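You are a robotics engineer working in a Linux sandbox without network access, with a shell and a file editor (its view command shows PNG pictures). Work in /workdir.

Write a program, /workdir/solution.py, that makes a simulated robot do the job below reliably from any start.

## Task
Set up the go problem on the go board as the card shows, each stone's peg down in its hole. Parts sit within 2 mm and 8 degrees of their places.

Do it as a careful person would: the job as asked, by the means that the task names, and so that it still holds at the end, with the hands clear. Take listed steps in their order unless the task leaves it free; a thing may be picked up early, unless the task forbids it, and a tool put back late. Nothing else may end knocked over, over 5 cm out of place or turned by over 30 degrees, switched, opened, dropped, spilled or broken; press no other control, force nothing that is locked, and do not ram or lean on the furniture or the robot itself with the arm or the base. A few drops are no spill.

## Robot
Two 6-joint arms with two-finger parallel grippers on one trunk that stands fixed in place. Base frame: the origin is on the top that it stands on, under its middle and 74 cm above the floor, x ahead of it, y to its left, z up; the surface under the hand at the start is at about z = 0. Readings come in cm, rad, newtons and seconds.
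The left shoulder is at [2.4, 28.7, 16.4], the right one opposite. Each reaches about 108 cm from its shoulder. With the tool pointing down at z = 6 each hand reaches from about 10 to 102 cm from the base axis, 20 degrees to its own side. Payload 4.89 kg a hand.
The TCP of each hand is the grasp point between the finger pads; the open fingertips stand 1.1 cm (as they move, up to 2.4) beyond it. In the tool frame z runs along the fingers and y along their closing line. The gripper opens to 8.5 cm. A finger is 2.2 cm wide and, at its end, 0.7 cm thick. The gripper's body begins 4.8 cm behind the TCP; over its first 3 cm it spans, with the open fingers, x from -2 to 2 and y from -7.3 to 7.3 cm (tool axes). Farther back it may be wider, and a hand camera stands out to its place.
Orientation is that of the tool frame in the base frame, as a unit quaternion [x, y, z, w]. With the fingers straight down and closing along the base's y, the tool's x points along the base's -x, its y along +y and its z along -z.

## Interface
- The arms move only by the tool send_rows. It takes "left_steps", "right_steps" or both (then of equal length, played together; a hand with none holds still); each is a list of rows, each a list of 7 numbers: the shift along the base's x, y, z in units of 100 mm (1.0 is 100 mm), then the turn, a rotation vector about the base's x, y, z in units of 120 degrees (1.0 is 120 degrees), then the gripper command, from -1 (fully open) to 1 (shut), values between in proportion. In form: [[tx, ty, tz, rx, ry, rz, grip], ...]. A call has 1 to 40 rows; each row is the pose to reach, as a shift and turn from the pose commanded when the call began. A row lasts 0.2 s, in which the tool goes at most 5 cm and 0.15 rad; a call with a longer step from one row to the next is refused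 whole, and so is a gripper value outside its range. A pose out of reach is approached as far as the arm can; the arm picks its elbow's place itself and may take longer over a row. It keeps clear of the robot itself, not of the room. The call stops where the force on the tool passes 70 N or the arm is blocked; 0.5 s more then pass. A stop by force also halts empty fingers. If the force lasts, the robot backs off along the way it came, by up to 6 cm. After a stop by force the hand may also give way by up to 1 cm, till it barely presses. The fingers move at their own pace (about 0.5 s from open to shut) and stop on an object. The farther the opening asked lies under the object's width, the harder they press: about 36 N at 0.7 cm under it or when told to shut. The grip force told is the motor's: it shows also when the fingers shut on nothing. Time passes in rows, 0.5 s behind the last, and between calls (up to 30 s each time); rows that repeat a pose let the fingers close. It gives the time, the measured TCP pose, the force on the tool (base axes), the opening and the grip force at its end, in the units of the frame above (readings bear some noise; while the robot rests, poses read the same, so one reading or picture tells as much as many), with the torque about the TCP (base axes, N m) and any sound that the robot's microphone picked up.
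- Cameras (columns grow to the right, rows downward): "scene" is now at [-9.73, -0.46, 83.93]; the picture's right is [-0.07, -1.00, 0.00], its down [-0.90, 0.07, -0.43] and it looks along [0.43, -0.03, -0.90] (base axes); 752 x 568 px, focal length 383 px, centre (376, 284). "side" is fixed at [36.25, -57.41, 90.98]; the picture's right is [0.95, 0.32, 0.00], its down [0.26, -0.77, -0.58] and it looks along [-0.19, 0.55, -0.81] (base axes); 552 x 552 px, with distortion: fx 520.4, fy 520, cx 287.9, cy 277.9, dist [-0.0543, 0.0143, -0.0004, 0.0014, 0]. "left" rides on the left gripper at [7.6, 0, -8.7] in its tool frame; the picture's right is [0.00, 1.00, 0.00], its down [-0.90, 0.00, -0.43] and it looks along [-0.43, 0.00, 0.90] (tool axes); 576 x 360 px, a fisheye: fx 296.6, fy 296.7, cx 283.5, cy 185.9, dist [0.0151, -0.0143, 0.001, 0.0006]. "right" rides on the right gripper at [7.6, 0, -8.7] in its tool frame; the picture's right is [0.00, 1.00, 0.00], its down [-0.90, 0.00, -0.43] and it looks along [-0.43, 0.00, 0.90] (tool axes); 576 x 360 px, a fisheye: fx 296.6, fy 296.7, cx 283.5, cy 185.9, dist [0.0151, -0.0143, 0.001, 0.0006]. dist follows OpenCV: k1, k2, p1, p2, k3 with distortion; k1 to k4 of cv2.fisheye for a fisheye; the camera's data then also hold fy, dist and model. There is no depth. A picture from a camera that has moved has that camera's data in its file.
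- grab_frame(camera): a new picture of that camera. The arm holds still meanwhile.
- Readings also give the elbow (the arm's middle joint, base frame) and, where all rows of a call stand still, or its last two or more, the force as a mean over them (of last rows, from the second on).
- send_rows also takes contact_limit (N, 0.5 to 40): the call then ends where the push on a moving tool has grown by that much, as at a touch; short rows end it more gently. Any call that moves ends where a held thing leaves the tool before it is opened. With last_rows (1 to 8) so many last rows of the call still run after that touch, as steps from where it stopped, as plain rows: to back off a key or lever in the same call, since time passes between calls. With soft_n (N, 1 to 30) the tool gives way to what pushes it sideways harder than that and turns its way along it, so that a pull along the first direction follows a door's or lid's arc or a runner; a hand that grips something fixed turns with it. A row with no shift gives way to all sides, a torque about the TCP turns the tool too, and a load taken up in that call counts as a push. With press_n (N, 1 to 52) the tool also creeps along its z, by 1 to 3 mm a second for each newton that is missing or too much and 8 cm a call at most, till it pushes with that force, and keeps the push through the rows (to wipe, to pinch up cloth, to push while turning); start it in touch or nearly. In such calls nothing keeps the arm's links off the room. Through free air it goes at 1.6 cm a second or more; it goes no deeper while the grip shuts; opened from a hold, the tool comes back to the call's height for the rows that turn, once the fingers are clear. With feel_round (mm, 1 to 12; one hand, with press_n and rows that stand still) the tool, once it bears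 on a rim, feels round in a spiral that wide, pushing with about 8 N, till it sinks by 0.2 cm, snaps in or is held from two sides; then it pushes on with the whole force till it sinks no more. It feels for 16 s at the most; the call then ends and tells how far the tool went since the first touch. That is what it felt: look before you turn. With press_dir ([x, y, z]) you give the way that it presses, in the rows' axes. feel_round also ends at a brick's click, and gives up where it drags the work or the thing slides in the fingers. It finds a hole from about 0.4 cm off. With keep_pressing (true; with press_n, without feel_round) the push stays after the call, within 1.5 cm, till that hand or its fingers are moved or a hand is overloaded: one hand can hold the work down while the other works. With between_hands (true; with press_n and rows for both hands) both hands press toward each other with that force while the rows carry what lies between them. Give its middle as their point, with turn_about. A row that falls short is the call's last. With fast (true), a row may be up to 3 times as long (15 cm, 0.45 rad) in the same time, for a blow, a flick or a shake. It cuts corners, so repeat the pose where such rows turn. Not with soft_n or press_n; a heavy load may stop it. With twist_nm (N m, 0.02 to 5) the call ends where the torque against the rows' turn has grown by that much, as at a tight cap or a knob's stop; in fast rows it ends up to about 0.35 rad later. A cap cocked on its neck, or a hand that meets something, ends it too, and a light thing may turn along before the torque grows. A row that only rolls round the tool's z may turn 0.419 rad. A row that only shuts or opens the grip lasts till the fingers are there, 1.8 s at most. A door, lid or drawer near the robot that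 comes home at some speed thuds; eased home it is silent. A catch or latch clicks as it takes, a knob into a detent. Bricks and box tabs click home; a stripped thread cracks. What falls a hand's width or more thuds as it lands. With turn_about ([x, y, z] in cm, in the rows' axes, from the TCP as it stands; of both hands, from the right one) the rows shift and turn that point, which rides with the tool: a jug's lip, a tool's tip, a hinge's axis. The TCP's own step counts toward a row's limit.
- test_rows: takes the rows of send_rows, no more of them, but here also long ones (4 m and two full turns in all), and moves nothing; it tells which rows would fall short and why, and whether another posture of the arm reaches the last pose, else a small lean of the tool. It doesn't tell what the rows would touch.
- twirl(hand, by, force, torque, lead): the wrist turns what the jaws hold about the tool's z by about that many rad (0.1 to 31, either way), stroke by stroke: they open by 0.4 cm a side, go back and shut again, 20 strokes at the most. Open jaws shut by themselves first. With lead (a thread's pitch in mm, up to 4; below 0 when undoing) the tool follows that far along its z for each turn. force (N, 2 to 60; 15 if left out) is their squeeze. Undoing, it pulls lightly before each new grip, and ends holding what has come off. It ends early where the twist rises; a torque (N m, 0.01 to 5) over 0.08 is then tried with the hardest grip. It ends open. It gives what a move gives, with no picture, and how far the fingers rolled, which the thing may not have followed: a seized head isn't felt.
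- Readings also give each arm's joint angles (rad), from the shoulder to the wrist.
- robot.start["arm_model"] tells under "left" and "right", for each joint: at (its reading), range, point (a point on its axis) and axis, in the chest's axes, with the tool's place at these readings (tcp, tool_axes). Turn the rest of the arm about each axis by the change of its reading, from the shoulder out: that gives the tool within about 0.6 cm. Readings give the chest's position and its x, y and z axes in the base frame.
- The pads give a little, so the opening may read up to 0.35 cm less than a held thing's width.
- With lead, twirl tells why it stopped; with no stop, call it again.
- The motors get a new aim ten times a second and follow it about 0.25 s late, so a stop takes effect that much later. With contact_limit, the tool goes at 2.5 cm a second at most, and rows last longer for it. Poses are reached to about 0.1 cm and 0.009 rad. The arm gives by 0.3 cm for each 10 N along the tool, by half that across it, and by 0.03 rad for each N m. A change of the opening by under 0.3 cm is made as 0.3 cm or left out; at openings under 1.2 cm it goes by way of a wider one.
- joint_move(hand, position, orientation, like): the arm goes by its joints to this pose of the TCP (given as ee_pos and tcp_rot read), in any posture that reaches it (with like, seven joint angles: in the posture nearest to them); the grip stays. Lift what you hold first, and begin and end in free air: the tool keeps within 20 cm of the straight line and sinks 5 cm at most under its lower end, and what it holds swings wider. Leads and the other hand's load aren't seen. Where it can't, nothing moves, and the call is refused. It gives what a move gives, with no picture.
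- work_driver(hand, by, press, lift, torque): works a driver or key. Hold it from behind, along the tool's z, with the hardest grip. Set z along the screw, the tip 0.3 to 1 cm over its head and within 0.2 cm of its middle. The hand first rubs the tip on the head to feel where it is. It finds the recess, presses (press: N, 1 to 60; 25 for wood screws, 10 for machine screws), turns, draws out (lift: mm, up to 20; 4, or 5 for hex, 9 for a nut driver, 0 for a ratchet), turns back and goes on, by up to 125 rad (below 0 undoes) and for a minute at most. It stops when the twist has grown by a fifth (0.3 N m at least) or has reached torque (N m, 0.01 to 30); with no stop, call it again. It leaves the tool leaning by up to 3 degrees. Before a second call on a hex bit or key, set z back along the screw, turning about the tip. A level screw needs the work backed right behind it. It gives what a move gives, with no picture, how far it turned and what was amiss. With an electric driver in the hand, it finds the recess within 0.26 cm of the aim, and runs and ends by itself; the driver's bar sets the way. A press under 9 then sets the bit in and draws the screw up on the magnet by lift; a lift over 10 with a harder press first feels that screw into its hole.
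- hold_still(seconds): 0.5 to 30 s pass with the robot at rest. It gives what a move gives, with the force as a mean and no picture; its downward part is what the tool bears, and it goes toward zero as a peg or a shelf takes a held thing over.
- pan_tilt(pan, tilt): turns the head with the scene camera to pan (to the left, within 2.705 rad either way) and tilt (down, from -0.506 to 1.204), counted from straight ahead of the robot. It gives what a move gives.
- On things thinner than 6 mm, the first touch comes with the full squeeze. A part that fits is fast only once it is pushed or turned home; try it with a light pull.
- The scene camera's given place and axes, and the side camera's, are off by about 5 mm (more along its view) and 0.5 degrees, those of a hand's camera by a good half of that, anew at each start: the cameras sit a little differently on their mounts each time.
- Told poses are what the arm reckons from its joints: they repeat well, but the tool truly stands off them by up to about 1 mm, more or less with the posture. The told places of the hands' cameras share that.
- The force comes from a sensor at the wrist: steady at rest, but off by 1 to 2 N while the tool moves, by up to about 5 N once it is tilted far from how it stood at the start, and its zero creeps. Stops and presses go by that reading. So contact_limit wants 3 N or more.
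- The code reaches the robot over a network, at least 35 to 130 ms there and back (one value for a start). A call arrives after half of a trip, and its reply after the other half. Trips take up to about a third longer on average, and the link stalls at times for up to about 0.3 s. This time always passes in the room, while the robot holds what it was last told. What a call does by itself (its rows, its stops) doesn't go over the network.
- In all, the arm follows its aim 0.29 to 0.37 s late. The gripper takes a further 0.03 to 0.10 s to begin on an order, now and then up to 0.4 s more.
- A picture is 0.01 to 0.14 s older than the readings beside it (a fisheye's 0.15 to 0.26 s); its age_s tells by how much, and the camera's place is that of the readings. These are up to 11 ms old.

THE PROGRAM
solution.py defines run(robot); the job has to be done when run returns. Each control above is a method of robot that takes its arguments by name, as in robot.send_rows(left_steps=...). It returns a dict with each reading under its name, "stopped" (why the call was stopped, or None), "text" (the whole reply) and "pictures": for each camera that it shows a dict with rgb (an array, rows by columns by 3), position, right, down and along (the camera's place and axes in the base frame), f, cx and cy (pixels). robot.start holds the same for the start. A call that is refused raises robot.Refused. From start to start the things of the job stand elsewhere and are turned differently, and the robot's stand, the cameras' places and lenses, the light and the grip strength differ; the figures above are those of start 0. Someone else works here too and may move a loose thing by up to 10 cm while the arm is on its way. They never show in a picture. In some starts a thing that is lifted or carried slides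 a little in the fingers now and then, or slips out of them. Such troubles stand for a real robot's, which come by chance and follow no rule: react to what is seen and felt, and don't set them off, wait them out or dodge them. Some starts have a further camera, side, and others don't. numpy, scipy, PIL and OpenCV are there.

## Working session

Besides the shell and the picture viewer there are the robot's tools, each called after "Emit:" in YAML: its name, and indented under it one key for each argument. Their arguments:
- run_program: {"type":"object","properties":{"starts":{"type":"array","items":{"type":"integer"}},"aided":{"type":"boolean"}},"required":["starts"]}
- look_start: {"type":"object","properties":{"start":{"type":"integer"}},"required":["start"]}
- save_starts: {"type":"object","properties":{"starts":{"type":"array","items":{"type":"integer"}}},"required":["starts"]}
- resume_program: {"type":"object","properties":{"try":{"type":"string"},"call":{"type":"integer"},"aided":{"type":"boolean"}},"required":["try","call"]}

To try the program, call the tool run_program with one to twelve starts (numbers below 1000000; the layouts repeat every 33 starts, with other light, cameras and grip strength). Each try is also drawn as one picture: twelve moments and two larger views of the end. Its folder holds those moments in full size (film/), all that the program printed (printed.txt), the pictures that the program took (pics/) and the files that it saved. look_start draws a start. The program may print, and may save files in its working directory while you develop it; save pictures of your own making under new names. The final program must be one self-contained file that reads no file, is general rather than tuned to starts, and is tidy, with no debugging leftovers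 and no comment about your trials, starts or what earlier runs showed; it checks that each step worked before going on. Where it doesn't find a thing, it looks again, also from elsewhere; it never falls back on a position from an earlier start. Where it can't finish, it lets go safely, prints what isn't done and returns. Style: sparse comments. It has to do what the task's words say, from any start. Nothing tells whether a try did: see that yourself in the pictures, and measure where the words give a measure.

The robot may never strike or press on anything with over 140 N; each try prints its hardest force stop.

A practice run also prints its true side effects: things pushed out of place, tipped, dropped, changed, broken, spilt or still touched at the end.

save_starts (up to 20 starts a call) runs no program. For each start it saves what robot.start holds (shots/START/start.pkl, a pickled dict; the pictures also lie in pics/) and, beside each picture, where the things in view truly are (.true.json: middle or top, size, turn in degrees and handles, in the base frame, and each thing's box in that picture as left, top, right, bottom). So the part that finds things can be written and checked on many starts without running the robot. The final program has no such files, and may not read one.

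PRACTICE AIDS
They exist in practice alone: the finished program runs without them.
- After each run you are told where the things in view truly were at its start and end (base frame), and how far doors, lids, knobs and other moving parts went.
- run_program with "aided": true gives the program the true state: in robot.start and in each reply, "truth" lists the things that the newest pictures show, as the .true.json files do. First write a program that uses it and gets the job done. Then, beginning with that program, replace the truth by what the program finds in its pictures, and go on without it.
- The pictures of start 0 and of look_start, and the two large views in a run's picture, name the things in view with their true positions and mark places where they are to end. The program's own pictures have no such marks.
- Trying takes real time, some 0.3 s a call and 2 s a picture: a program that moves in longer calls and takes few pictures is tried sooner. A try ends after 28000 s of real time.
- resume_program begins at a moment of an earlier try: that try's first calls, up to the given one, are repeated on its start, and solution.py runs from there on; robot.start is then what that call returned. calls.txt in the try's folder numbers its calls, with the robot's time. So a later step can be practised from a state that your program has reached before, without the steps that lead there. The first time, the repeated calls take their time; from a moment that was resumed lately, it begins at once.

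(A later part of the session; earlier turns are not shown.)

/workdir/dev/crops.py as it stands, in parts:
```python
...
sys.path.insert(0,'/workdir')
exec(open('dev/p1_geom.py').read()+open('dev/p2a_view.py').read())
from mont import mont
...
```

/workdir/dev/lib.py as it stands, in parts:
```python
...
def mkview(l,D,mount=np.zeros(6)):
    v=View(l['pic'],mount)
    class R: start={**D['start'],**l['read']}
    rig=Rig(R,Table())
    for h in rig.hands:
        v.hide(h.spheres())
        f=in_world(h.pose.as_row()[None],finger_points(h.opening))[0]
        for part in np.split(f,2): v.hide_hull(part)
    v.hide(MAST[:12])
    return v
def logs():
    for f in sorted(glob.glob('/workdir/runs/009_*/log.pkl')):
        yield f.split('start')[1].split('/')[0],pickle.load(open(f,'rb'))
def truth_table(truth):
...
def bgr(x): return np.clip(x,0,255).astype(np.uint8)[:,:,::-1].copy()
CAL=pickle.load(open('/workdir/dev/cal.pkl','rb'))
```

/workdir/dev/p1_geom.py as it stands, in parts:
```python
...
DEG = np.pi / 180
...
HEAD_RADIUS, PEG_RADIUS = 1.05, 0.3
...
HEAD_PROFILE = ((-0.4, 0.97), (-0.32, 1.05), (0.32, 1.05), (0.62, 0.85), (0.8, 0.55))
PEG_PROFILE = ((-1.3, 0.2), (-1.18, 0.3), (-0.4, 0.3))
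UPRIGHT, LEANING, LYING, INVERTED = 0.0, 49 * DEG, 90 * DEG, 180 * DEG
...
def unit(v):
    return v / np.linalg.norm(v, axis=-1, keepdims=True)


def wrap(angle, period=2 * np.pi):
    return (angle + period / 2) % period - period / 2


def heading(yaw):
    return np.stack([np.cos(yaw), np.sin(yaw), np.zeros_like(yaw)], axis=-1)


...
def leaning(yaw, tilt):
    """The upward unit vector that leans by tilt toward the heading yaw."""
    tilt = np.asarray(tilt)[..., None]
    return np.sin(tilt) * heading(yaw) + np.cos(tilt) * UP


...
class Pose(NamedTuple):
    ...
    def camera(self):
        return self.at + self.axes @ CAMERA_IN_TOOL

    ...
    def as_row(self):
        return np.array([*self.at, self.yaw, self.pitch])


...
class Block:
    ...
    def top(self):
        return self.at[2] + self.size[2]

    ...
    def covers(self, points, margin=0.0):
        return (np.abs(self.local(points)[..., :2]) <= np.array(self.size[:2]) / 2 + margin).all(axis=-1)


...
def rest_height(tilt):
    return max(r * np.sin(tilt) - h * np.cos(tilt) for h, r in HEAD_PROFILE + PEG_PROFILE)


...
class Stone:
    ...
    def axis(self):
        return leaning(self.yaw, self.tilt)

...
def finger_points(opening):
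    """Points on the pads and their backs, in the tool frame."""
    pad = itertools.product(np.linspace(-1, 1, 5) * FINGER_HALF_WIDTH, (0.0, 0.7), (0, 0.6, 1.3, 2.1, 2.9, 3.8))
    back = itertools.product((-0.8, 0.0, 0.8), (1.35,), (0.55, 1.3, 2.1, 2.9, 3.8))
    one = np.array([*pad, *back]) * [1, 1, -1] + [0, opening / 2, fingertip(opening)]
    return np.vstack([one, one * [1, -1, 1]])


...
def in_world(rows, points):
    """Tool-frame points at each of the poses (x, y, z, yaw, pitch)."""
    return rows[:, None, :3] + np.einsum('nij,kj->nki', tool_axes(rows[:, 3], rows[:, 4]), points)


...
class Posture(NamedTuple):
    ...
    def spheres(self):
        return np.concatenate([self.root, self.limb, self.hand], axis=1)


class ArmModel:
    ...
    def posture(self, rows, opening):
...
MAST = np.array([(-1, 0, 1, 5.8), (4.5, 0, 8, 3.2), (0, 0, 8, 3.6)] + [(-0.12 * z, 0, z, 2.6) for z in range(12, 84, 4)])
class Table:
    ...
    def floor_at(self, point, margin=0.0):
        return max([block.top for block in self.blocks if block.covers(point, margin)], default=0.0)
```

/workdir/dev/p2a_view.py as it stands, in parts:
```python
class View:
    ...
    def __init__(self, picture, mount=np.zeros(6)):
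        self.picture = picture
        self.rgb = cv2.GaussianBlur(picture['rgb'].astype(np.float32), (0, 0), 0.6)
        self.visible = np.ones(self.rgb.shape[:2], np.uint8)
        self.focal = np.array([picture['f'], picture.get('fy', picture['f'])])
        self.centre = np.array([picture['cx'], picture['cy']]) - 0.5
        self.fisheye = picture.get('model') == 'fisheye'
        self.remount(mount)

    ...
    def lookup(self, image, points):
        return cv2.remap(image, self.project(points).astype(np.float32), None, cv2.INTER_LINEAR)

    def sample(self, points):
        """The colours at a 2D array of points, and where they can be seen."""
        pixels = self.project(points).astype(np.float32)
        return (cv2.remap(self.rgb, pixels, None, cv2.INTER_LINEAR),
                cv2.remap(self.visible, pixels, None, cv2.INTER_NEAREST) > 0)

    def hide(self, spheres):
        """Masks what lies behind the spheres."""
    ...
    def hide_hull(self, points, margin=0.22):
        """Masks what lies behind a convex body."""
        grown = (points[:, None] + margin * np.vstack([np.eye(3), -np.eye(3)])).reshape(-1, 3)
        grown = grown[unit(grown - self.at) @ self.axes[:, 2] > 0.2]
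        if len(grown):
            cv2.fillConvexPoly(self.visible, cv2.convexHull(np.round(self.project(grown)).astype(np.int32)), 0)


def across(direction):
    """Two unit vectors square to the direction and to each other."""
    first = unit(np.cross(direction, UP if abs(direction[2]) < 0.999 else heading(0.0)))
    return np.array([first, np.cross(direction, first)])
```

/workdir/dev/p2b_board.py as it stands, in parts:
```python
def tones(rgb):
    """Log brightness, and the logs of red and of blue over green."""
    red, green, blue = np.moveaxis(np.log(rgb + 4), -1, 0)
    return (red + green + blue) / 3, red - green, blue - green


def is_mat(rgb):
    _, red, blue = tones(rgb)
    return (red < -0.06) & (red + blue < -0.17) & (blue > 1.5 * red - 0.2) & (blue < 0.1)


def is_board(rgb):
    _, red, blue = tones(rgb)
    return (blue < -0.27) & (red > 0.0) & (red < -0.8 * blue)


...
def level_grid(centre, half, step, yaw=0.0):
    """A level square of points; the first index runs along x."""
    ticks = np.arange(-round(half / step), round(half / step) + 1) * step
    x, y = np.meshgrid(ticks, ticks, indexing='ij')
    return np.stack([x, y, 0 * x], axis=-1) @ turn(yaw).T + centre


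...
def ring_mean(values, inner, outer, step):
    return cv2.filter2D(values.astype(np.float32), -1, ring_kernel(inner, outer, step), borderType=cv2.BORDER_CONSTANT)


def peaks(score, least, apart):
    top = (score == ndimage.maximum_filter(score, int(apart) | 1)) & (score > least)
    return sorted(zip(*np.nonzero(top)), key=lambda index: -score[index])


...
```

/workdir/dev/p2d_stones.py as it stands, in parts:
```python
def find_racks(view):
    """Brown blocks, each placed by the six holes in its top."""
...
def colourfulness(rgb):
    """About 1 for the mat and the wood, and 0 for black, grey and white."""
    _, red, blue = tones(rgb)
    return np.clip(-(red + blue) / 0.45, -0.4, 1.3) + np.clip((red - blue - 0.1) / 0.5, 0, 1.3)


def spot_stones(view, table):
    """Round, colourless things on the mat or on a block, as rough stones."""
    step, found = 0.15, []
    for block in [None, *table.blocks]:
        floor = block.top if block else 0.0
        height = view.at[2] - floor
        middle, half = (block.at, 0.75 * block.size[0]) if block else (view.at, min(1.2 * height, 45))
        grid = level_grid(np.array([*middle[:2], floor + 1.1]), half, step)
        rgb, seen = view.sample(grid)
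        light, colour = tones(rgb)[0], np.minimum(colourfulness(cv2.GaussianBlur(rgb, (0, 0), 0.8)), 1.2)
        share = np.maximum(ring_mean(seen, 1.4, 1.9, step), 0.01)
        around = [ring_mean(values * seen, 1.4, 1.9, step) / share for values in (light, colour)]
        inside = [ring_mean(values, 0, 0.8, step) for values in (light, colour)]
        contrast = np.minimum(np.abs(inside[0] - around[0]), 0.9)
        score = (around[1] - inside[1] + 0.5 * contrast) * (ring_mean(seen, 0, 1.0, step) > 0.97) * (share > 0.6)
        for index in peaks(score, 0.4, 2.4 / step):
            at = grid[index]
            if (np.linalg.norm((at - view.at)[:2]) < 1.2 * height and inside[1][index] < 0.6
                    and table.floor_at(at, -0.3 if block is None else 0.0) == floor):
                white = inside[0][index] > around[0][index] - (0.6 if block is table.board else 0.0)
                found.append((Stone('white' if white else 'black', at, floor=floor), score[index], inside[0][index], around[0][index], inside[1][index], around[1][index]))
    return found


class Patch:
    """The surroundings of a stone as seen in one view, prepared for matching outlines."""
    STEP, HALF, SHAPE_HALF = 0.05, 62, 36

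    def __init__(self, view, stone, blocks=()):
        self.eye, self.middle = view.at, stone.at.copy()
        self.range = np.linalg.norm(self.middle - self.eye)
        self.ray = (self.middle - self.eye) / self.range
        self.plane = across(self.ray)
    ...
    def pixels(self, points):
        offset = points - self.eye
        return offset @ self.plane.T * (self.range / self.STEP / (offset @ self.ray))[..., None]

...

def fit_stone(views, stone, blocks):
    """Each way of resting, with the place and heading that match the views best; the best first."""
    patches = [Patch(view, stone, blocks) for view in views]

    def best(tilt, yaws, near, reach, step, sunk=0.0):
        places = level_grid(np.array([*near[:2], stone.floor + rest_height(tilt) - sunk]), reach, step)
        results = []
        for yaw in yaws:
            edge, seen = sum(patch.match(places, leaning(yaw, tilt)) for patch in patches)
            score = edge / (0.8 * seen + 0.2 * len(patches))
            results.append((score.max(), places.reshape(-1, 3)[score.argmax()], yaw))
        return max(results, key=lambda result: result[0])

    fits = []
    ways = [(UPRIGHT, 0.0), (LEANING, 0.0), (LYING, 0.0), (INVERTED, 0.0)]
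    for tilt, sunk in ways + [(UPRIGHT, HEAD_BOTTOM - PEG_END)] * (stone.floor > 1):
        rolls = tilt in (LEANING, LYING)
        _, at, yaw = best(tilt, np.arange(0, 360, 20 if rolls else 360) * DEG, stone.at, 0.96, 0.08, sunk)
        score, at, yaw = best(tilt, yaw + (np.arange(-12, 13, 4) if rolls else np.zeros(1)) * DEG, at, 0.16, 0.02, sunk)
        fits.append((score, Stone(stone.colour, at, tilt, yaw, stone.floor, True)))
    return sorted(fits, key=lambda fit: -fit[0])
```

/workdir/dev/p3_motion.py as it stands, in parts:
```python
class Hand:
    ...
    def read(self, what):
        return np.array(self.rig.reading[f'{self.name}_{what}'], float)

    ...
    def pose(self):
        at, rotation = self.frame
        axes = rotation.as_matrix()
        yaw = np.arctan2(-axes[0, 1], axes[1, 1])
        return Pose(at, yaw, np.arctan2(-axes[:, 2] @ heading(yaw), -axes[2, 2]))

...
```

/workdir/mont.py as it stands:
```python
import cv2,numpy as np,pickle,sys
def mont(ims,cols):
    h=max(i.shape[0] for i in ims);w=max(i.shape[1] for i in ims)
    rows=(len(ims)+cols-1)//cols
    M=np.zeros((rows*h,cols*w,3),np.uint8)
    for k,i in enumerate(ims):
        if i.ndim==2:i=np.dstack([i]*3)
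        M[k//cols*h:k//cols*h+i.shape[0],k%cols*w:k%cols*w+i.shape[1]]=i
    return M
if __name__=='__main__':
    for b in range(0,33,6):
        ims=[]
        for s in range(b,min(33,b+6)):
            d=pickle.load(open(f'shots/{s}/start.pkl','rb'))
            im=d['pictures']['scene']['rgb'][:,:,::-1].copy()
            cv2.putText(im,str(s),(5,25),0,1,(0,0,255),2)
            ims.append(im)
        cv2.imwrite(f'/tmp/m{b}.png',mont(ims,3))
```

View /tmp/a.png

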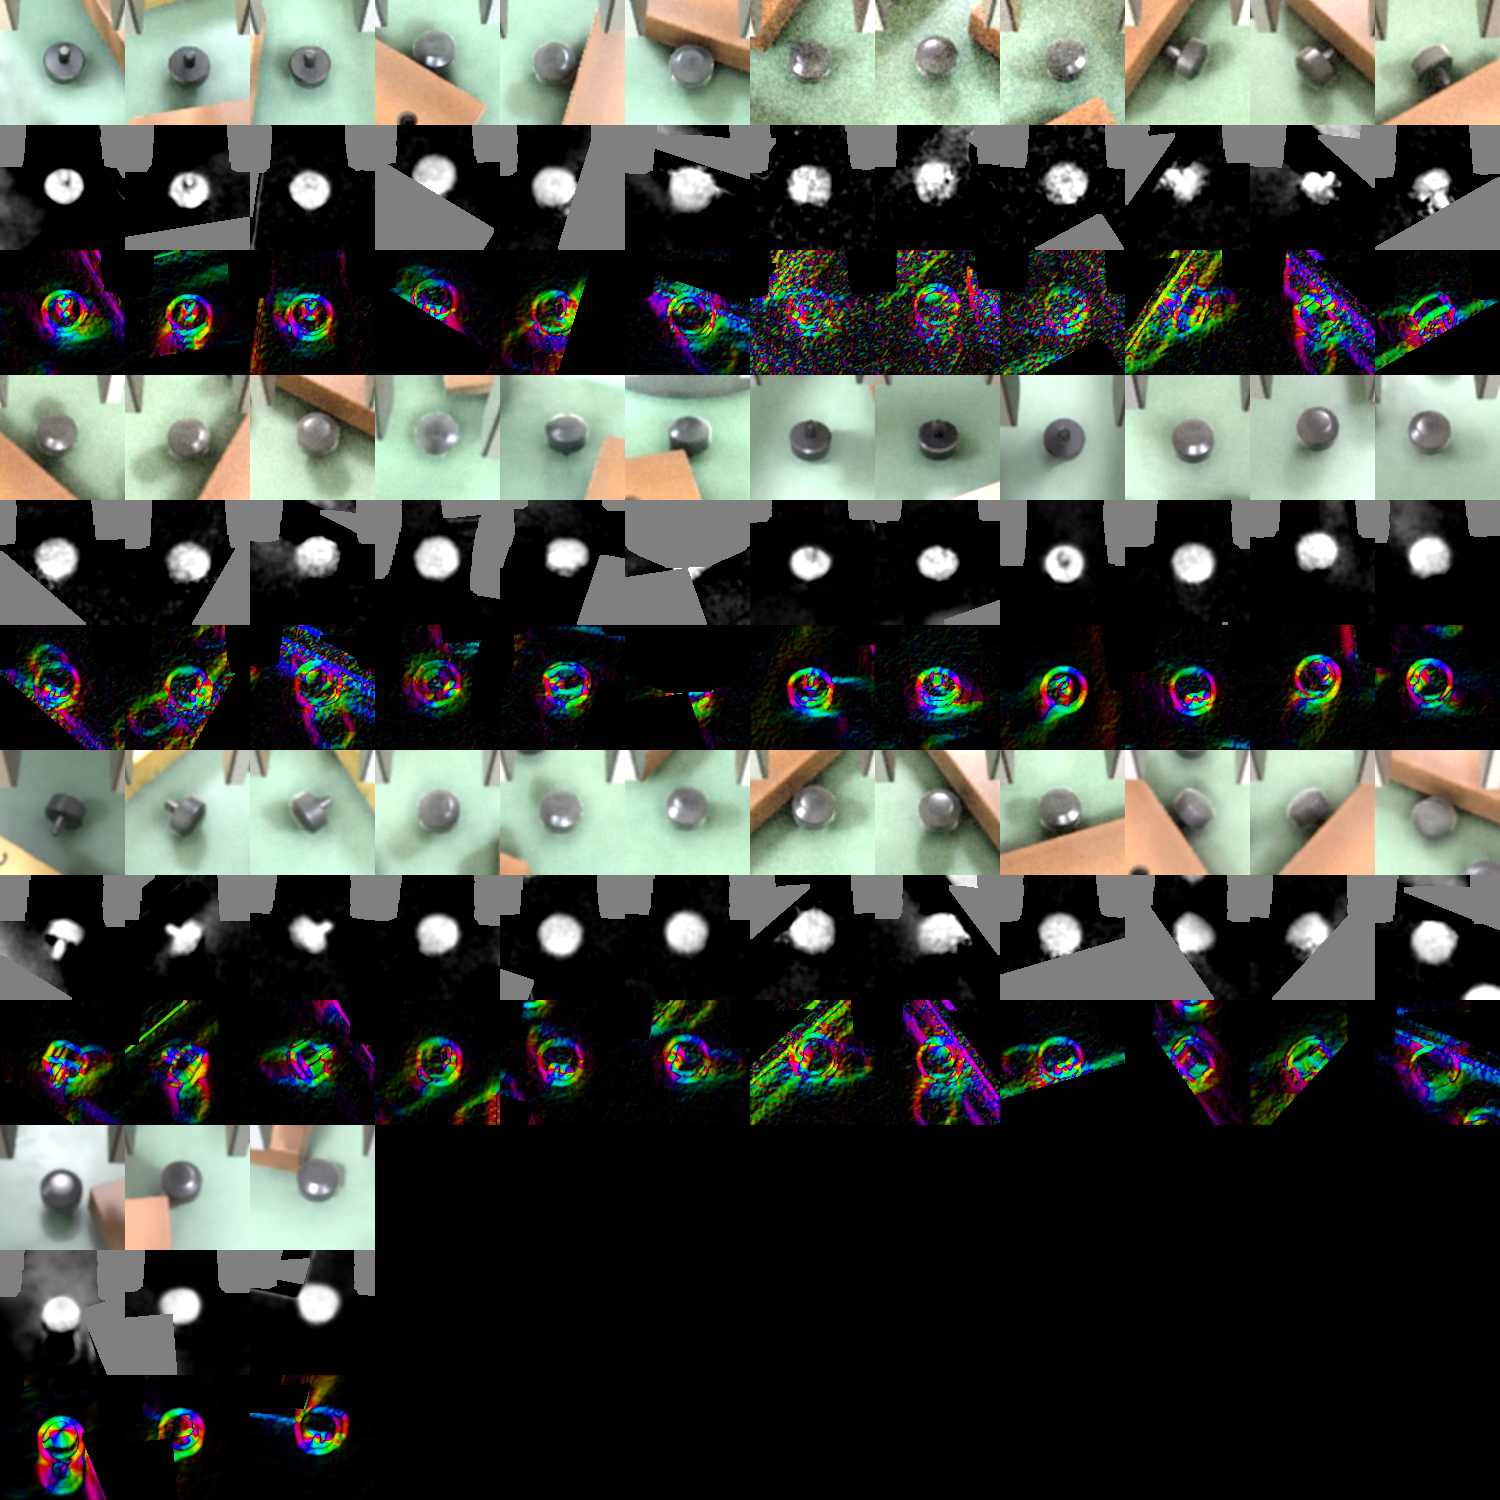

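```bash
cd /workdir && cat > dev/x_fit2.py <<'E'
exec(open('/workdir/dev/lib.py').read())
VAR=[(0.8,1.0,.15),(0.8,2.0,.15),(1.2,1.0,.15),(0.8,1.0,0),(0.5,.6,.15)]
class XP(Patch):
    def prep(self):
        rgb=self.rgb; st=self.STEP; self.z=[]
        for blur,tau,cw in VAR:
            L=cv2.GaussianBlur(tones(rgb)[0],(0,0),blur)
            C=colourfulness(cv2.GaussianBlur(rgb,(0,0),1.5))
            gy,gx=np.gradient(L,st); z=(gx+1j*gy)**2
            cy,cx=np.gradient(np.minimum(C,1.5),st); z=z+cw*(cx+1j*cy)**2
            z=z/(np.abs(z)+tau**2)*self.seen
            self.z.append(np.dstack([z.real,z.imag]).astype(np.float32))
    def masks(self,at,axis):
        ring=heading(np.linspace(0,2*np.pi,24,endpoint=False))[:,:2]@across(axis)
        def hull(profile):
            mask=np.zeros((8*self.SHAPE_HALF+4,)*2,np.uint8)
            o=self.pixels(at+np.vstack([h*axis+r*ring for h,r in profile]))-self.pixels(at)
            cv2.fillConvexPoly(mask,cv2.convexHull(np.round((o+self.SHAPE_HALF)*4+1.5).astype(np.int32)),255)
            return cv2.resize(mask,None,fx=.25,fy=.25,interpolation=cv2.INTER_AREA).astype(np.float32)/255
        head,peg=hull(HEAD_PROFILE),hull(PEG_PROFILE)
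        whole=np.maximum(head,peg)
        if axis@self.ray>0: inner=hull(HEAD_PROFILE[:1])*(1-peg)
        else: inner=hull(HEAD_PROFILE[2:])
        return whole,inner
    def terms(self,places,axis):
        whole,inner=self.masks(places.mean(axis=(0,1)),axis)
        px=(self.pixels(places)+self.HALF-self.SHAPE_HALF).astype(np.float32)
        f=lambda im,k: ndimage.map_coordinates(cv2.matchTemplate(im,k.astype(np.float32),cv2.TM_CCORR),px.T[::-1],order=1).T
        out=[]
        for m,w in ((whole,1),(inner,cv2.erode(whole,np.ones((5,5))))):
            gy,gx=np.gradient(m); o=np.hypot(gx,gy); t=(gx+1j*gy)**2/np.maximum(o,1e-6)*w
            out.append([f(self.seen,o*w)]+[f(z,np.dstack([t.real,t.imag])) for z in self.z])
        return np.array(out)/132
rng=np.random.default_rng(0); R=[]
for name,D in logs():
    T=truth_table(D['truth']); groups={}
    for l in D['log']:
        if l['tag']=='stone': groups.setdefault(tuple(l['target']),[]).append(l)
    for at,ls in groups.items():
        tr=min(T.stones,key=lambda s:np.linalg.norm(s.at-at))
        vs=[mkview(l,D,CAL[name,l['cam']][0]) for l in ls]
        st=Stone(tr.colour,np.array([*(tr.at[:2]+rng.uniform(-.3,.3,2)),1.1]))
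        ps=[XP(v,st,T.blocks) for v in vs]; [p.prep() for p in ps]
        H=[];X=[]
        for tilt in (UPRIGHT,LEANING,LYING,INVERTED):
            places=level_grid(np.array([*st.at[:2],rest_height(tilt)]),.8,.05)
            for yaw in np.arange(0,360,15 if tilt in(LEANING,LYING) else 360)*DEG:
                H.append((tilt,yaw,places)); X.append([p.terms(places,leaning(yaw,tilt)) for p in ps])
        R.append((name,tr.colour,tr.at,tr.tilt,H,np.array(X,np.float32)))
for v in range(len(VAR)):
  for wi in (0,.5,1):
    line=[]
    for col in('black','white'):
      out=[];two=[];top=[]
      for name,c,at,tilt,H,X in R:
        if c!=col: continue
        ok=np.array([abs(h[0]-tilt)<.1 for h in H])
        for sel in ([0,1,2],[0,1],[0,2],[1,2]):
            S=X[:,sel].sum(1); sc=(S[:,0,v+1]+wi*S[:,1,v+1])/(.8*(S[:,0,0]+wi*S[:,1,0])+.2*len(sel))
            b=sc.reshape(len(H),-1).max(1)
            (out if len(sel)==3 else two).append((b[ok].max()-b[~ok].max())/b.max()); top.append(b.max())
      line.append('%s %s two %s top %.2f'%(col[0],np.sort(out)[:4],np.sort(two)[:4],min(top)))
    print(VAR[v],wi,' | '.join(line))
E
python3 dev/x_fit2.py
```

```text
(0.8, 1.0, 0.15) 0 b [0.14 0.17 0.19 0.21] two [0.03 0.07 0.08 0.08] top 0.34 | w [0.13 0.16 0.17 0.18] two [0.06 0.07 0.07 0.08] top 0.63
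(0.8, 1.0, 0.15) 0.5 b [0.21 0.22 0.22 0.22] two [0.07 0.11 0.13 0.13] top 0.32 | w [0.21 0.22 0.25 0.27] two [0.14 0.15 0.15 0.18] top 0.60
(0.8, 1.0, 0.15) 1 b [0.19 0.2  0.21 0.21] two [0.03 0.03 0.1  0.12] top 0.33 | w [0.19 0.24 0.29 0.29] two [0.11 0.12 0.19 0.2 ] top 0.56
(0.8, 2.0, 0.15) 0 b [0.16 0.23 0.23 0.25] two [0.02 0.08 0.1  0.13] top 0.20 | w [0.17 0.2  0.23 0.24] two [0.07 0.07 0.09 0.09] top 0.49
(0.8, 2.0, 0.15) 0.5 b [0.24 0.24 0.26 0.28] two [0.1  0.12 0.12 0.14] top 0.19 | w [0.24 0.27 0.3  0.31] two [0.16 0.16 0.17 0.2 ] top 0.48
(0.8, 2.0, 0.15) 1 b [0.21 0.24 0.24 0.25] two [0.02 0.05 0.11 0.12] top 0.20 | w [0.21 0.29 0.34 0.34] two [0.12 0.15 0.19 0.2 ] top 0.44
(1.2, 1.0, 0.15) 0 b [0.1  0.15 0.16 0.19] two [0.01 0.07 0.07 0.07] top 0.33 | w [0.11 0.14 0.16 0.17] two [0.06 0.07 0.08 0.08] top 0.62
(1.2, 1.0, 0.15) 0.5 b [0.17 0.2  0.21 0.21] two [0.05 0.1  0.11 0.11] top 0.32 | w [0.19 0.2  0.23 0.26] two [0.12 0.13 0.15 0.16] top 0.60
(1.2, 1.0, 0.15) 1 b [0.17 0.18 0.19 0.2 ] two [0.01 0.04 0.07 0.08] top 0.34 | w [0.17 0.21 0.26 0.27] two [0.09 0.12 0.17 0.17] top 0.57
(0.8, 1.0, 0) 0 b [0.15 0.15 0.17 0.18] two [-0.   -0.    0.01  0.01] top 0.28 | w [0.14 0.18 0.19 0.21] two [0.07 0.08 0.08 0.08] top 0.61
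(0.8, 1.0, 0) 0.5 b [0.16 0.2  0.21 0.22] two [0.03 0.03 0.03 0.05] top 0.27 | w [0.22 0.23 0.27 0.28] two [0.15 0.16 0.16 0.18] top 0.59
(0.8, 1.0, 0) 1 b [0.15 0.19 0.19 0.2 ] two [-0.11  0.01  0.06  0.06] top 0.26 | w [0.2  0.27 0.31 0.32] two [0.11 0.14 0.2  0.2 ] top 0.55
(0.5, 0.6, 0.15) 0 b [0.14 0.15 0.16 0.19] two [0.04 0.04 0.04 0.06] top 0.41 | w [0.12 0.15 0.15 0.16] two [0.05 0.07 0.08 0.08] top 0.68
(0.5, 0.6, 0.15) 0.5 b [0.17 0.19 0.19 0.2 ] two [0.05 0.1  0.11 0.11] top 0.41 | w [0.2  0.2  0.23 0.27] two [0.13 0.14 0.15 0.15] top 0.64
(0.5, 0.6, 0.15) 1 b [0.16 0.17 0.17 0.2 ] two [0.01 0.01 0.08 0.11] top 0.40 | w [0.18 0.23 0.26 0.28] two [0.1  0.11 0.16 0.16] top 0.61
```

```bash
cd /workdir && python3 - <<'E'
s=open('dev/p2d_stones.py').read()
a=s.index('class Patch'); b=s.index('def fit_stone')
s=s[:a]+'''def edge_field(image, step):
    """Slopes as complex numbers with the angle doubled, so that dark to light and light to dark agree."""
    down, right = np.gradient(image, step)
    return (right + 1j * down) ** 2


class Patch:
    """The surroundings of a stone in one view, for matching the stone's outline."""
    STEP, HALF, SHAPE_HALF = 0.05, 62, 36

    def __init__(self, view, stone, blocks=()):
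        self.eye = view.at
        self.range = np.linalg.norm(stone.at - self.eye)
        self.ray = (stone.at - self.eye) / self.range
        self.plane = across(self.ray)
        ticks = np.arange(-self.HALF, self.HALF + 1) * self.STEP
        points = stone.at + np.stack(np.meshgrid(ticks, ticks), axis=-1) @ self.plane
        self.rgb, seen = view.lookup(view.rgb, points), view.lookup(view.clear_of_hand, points) > 0
        for block in blocks:
            if block.top > stone.floor + 1:
                exits = self.eye + (points - self.eye) * ((block.top - self.eye[2]) / (points[..., 2:] - self.eye[2]))
                seen &= ~block.covers(exits, 0.1) | (np.linalg.norm(exits - self.eye, axis=-1) > self.range)
        self.seen = cv2.erode(seen.astype(np.float32), np.ones((5, 5), np.uint8))
        light = cv2.GaussianBlur(tones(self.rgb)[0], (0, 0), 0.8)
        colour = np.minimum(colourfulness(cv2.GaussianBlur(self.rgb, (0, 0), 1.5)), 1.5)
        edges = edge_field(light, self.STEP) + 0.15 * edge_field(colour, self.STEP)
        edges *= self.seen / (np.abs(edges) + 2.2)
        self.edges = np.dstack([edges.real, edges.imag]).astype(np.float32)

    def pixels(self, points):
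        offset = points - self.eye
        return offset @ self.plane.T * (self.range / self.STEP / (offset @ self.ray))[..., None]

    def outline(self, at, axis):
        """The edge field of a stone's silhouette and of the crease that faces the camera."""
        ring = heading(np.linspace(0, 2 * np.pi, 24, endpoint=False))[:, :2] @ across(axis)

        def cover(profile):
            mask = np.zeros((8 * self.SHAPE_HALF + 4,) * 2, np.uint8)
            points = self.pixels(at + np.vstack([h * axis + r * ring for h, r in profile])) - self.pixels(at)
            cv2.fillConvexPoly(mask, cv2.convexHull(np.round((points + self.SHAPE_HALF) * 4 + 1.5).astype(np.int32)), 255)
            return cv2.resize(mask, None, fx=0.25, fy=0.25, interpolation=cv2.INTER_AREA) / np.float32(255)

        peg = cover(PEG_PROFILE)
        whole = np.maximum(cover(HEAD_PROFILE), peg)
        face = cover(HEAD_PROFILE[:1]) * (1 - peg) if axis @ self.ray > 0 else cover(HEAD_PROFILE[2:])
        field = edge_field(whole, 1) + 0.25 * edge_field(face, 1) * cv2.erode(whole, np.ones((5, 5), np.uint8))
        return field / np.sqrt(np.abs(field) + 1e-9) * self.STEP / (2 * np.pi * HEAD_RADIUS)

    def match(self, places, axis):
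        """For a stone at each place: how much of its outline is an edge, and how much can be seen."""
        outline = self.outline(places.mean(axis=(0, 1)), axis)
        pixels = self.pixels(places) + self.HALF - self.SHAPE_HALF
        sums = (cv2.matchTemplate(image, kernel.astype(np.float32), cv2.TM_CCORR) for image, kernel in
                ((self.edges, np.dstack([outline.real, outline.imag])), (self.seen, np.abs(outline))))
        return np.array([ndimage.map_coordinates(image, pixels.T[::-1], order=2).T for image in sums])


'''+s[b:]
open('dev/p2d_stones.py','w').write(s)
s=open('dev/p2a_view.py').read()
s=s.replace("        self.focal =","        self.clear_of_hand = self.visible\n        self.focal =")
open('dev/p2a_view.py','w').write(s)
s=open('dev/lib.py').read()
a=s.index('    for h in rig.hands:'); b=s.index('    return v')
s=s[:a]+'''    for h in rig.hands:
        f=in_world(h.pose.as_row()[None],finger_points(h.opening))[0]
        for part in np.split(f,2): v.hide_hull(part)
        v.hide(h.model.posture(h.pose.as_row()[None],h.opening).hand[0])
    v.clear_of_hand=v.visible.copy()
    for h in rig.hands: v.hide(h.spheres())
    v.hide(MAST[:12])
'''+s[b:]
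open('dev/lib.py','w').write(s)
E
cat > dev/t_spot.py <<'E'
exec(open('/workdir/dev/lib.py').read())
TP=[];FP=[];ims=[];miss=[];rerr=[];tt=[]
for name,D in logs():
    T=truth_table(D['truth']); nr=[0,0]
    for k,l in enumerate(D['log']):
        if l['tag']=='card': continue
        v=mkview(l,D,CAL[name,l['cam']][0] if l['cam']!='scene' else np.zeros(6))
        v.hide_hull(T.card.corners,.5)
        t0=time.time()
        for r in find_racks(v):
            i=int(np.argmin([np.linalg.norm(r.at-q.at) for q in T.racks])); q=T.racks[i]; nr[i]+=1
            rerr.append((np.linalg.norm(r.at-q.at),abs(wrap(r.yaw-q.yaw,np.pi))/DEG,l['cam']=='scene'))
        if l['cam']=='scene': continue
        t1=time.time(); found=spot_stones(v,T); tt.append((t1-t0,time.time()-t1))
        stones=truth_table(l['truth']).stones or T.stones
        for s,*f in found:
            n=min(stones+T.stones,key=lambda t:np.linalg.norm((t.at-s.at)[:2])); d=np.linalg.norm((n.at-s.at)[:2])
            if d<1.2: TP.append((*f,d,n.colour=='white',s.colour==n.colour))
            else:
                FP.append(f); p=Patch(v,s); im=bgr(255*(p.rgb/np.percentile(p.rgb,98))**.7); cv2.putText(im,'%s/%d %.2f'%(name,k,f[0]),(2,12),0,.4,(0,0,255)); ims.append(im)
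        for t in stones:
            ok=v.sample(level_grid(t.at,1.2,.3))[1].all() and np.linalg.norm((t.at-v.at)[:2])<1.1*v.at[2]
            if ok and not any(np.linalg.norm((t.at-s.at)[:2])<1.2 for s,*_ in found):
                p=Patch(v,t); im=bgr(255*(p.rgb/np.percentile(p.rgb,98))**.7); cv2.putText(im,'M %s/%d'%(name,k),(2,12),0,.4,(255,0,0)); miss.append(im)
    print(name,nr,end=' ')
TP=np.array(TP);FP=np.array(FP);rerr=np.array(rerr)
print('\nrack err',rerr[rerr[:,2]==0].max(0),rerr[rerr[:,2]==1],'time',np.mean(tt,0))
for w in (0,1):
    X=TP[TP[:,-2]==w]; print(w,len(X),'score',np.percentile(X[:,0],[0,2,10,50]),'dL',np.percentile(X[:,1]-X[:,2],[0,2,50,98,100]),'L',np.percentile(X[:,1],[0,2,50,98,100]),'Cin',np.percentile(X[:,3],[50,98,100]),'d',np.percentile(X[:,5],[50,95,100]),'wrong',(X[:,-1]==0).sum())
print('FP',len(FP),FP[np.argsort(-FP[:,0])][:12] if len(FP) else '','miss',len(miss))
cv2.imwrite('/tmp/a.png',mont((ims[:48]+miss[:60]) or [np.zeros((9,9,3),np.uint8)],12))
E
python3 dev/t_spot.py
```

```text
10 [5, 5] 14 [6, 5] 16 [4, 8] 19 [8, 2] 21 [5, 8] 48 [5, 4] 6 [6, 7] 9 [5, 6] 
rack err [0.27 0.75 0.  ] [] time [0.02 0.12]
0 286 score [0.41 0.61 0.78 0.95] dL [-1.05 -0.91 -0.46  0.19  0.45] L [2.31 2.63 3.28 4.   4.16] Cin [0.07 0.43 0.58] d [0.27 0.64 1.18] wrong 13
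1 307 score [0.4  0.59 0.81 1.1 ] dL [0.22 0.39 0.92 1.4  1.76] L [4.41 4.52 5.01 5.44 5.51] Cin [0.03 0.21 0.49] d [0.35 0.91 1.15] wrong 0
FP 425 [[ 1.23  4.15  3.4  -0.03  0.82]
 [ 1.09  4.74  4.07 -0.    0.75]
 [ 1.09  4.76  4.1  -0.02  0.74]
 [ 1.08  4.14  3.49 -0.09  0.67]
 [ 1.05  4.15  3.56 -0.1   0.65]
 [ 0.99  4.28  3.39  0.11  0.66]
 [ 0.95  4.02  3.4   0.18  0.82]
 [ 0.92  4.27  3.43  0.13  0.63]
 [ 0.89  4.07  4.64 -0.07  0.53]
 [ 0.88  4.65  3.94  0.1   0.63]
 [ 0.86  4.63  4.08  0.12  0.71]
 [ 0.86  4.66  4.25  0.26  0.92]] miss 1
```

View /tmp/a.png

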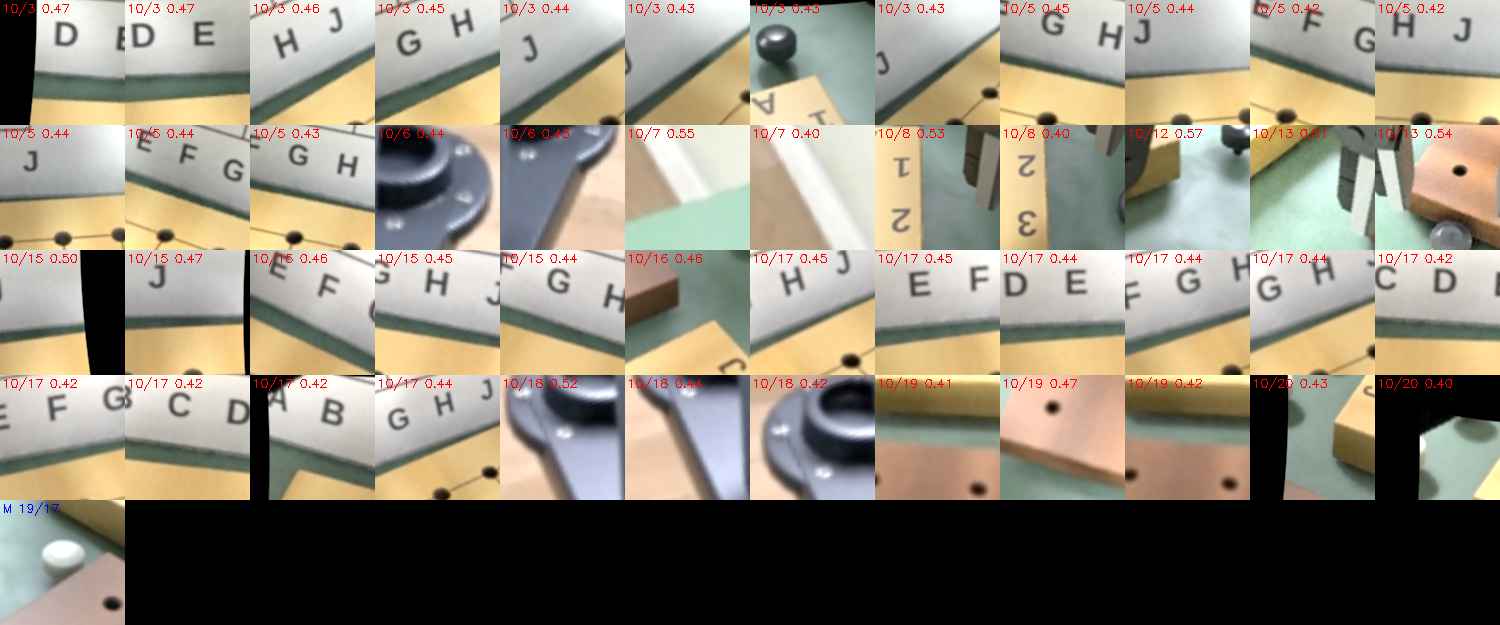

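```bash
cd /workdir && python3 - <<'E'
s=open('dev/p2d_stones.py').read()
a=s.index('def spot_stones'); b=s.index('def edge_field')
s=s[:a]+'''def stone_contrast(view, at):
    """How well a stone at this place stands out on nearly all sides, and how white it is."""
    rays = heading(np.arange(24) * np.pi / 12)[:, :2] @ across(unit(at - view.at))
    rgb, seen = view.sample(at + rays[:, None] * np.array([0.15, 0.3, 0.45, 0.6, 1.35, 1.5, 1.65, 1.8])[:, None])
    sides = rgb[:, 4:].reshape(8, -1, 3).mean(axis=1)[seen.reshape(8, -1).all(axis=1)]
    if len(sides) < 5 or not seen[:, :4].all():
        return None
    inside = np.median(rgb[:, :4], axis=(0, 1))
    light, lighter = tones(inside)[0], tones(inside)[0] - tones(sides)[0]
    contrast = np.minimum(colourfulness(sides), 1.2) - colourfulness(inside) + 0.6 * np.minimum(np.abs(lighter), 1.0)
    whiteness = np.median(lighter) + (0.6 if is_board(sides).mean() > 0.5 else 0.7 * (light - 4.3) - 0.3)
    return np.sort(contrast)[1], whiteness, is_mat(sides).mean()


def spot_stones(view, table):
    """Round, colourless things on the mat or on a block, as rough stones."""
    step, found = 0.15, []
    for block in [None, *table.blocks]:
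        floor = block.top if block else 0.0
        reach = min(1.2 * (view.at[2] - floor), 45)
        middle, half = (block.at, 0.75 * block.size[0]) if block else (view.at, reach)
        grid = level_grid(np.array([*middle[:2], floor + 1.1]), half, step)
        rgb, seen = view.sample(grid)
        light, colour = tones(rgb)[0], np.minimum(colourfulness(cv2.GaussianBlur(rgb, (0, 0), 0.8)), 1.2)
        share = np.maximum(ring_mean(seen, 1.4, 1.9, step), 0.01)
        lighter, paler = (ring_mean(values, 0, 0.8, step) - ring_mean(values * seen, 1.4, 1.9, step) / share
                          for values in (light, -colour))
        score = (paler + 0.5 * np.minimum(np.abs(lighter), 0.9)) * (ring_mean(seen, 0, 1.0, step) > 0.97)
        for index in peaks(score, 0.45, 2.4 / step):
            at = grid[index]
            if np.linalg.norm((at - view.at)[:2]) < reach and table.floor_at(at) == floor and at[0] > 0:
                result = stone_contrast(view, at)
                if result:
                    found.append((Stone('white' if result[1] > 0 else 'black', at, floor=floor), *result, score[index]))
    return found


'''+s[b:]
open('dev/p2d_stones.py','w').write(s)
s=open('dev/t_spot.py').read()
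a=s.index('for w in (0,1)')
s=s[:a]+'''for w in (0,1):
    X=TP[TP[:,-2]==w]; print(w,len(X),'contrast',np.percentile(X[:,0],[0,1,2,5,10,50]),'white',np.percentile(X[:,1],[0,2,50,98,100]),'mat',np.percentile(X[:,2],[0,2,5,50]),'wrong',(X[:,-1]==0).sum())
print('FP',len(FP),FP[np.argsort(-FP[:,0])][:16] if len(FP) else '','miss',len(miss))
ims=[ims[i] for i in np.argsort(-FP[:,0])]
cv2.imwrite('/tmp/a.png',mont((ims[:24]+miss[:24]) or [np.zeros((9,9,3),np.uint8)],12))
'''
open('dev/t_spot.py','w').write(s)
E
python3 dev/t_spot.py
```

```text
10 [5, 5] 14 [6, 5] 16 [4, 8] 19 [8, 2] 21 [5, 8] 48 [5, 4] 6 [6, 7] 9 [5, 6] 
rack err [0.27 0.75 0.  ] [] time [0.02 0.12]
0 280 contrast [0.5  0.61 0.7  0.76 0.82 0.99] white [-2.87 -2.83 -1.53 -0.8  -0.39] mat [0.12 0.39 0.5  1.  ] wrong 0
1 293 contrast [0.29 0.4  0.61 0.7  0.83 1.14] white [0.1  0.46 1.19 1.68 2.08] mat [0.  0.5 0.5 1. ] wrong 0
FP 228 [[ 1.28  1.    0.67  0.86]
 [ 1.26  0.67  0.5   0.77]
 [ 1.23  0.81  0.5   0.75]
 [ 1.05 -1.16  0.4   0.86]
 [ 1.05  0.72  0.5   1.09]
 [ 0.94  0.63  0.5   0.86]
 [ 0.94  0.66  0.5   1.09]
 [ 0.89 -1.09  0.62  0.89]
 [ 0.83  0.88  0.5   0.79]
 [ 0.73 -1.38  0.8   0.52]
 [ 0.71  1.17  0.38  0.84]
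 [ 0.67 -1.47  0.8   0.57]
 [ 0.66 -0.21  0.    0.71]
 [ 0.62 -1.93  0.    0.5 ]
 [ 0.58  0.44  0.5   0.55]
 [ 0.52 -0.24  0.    0.54]] miss 2
```

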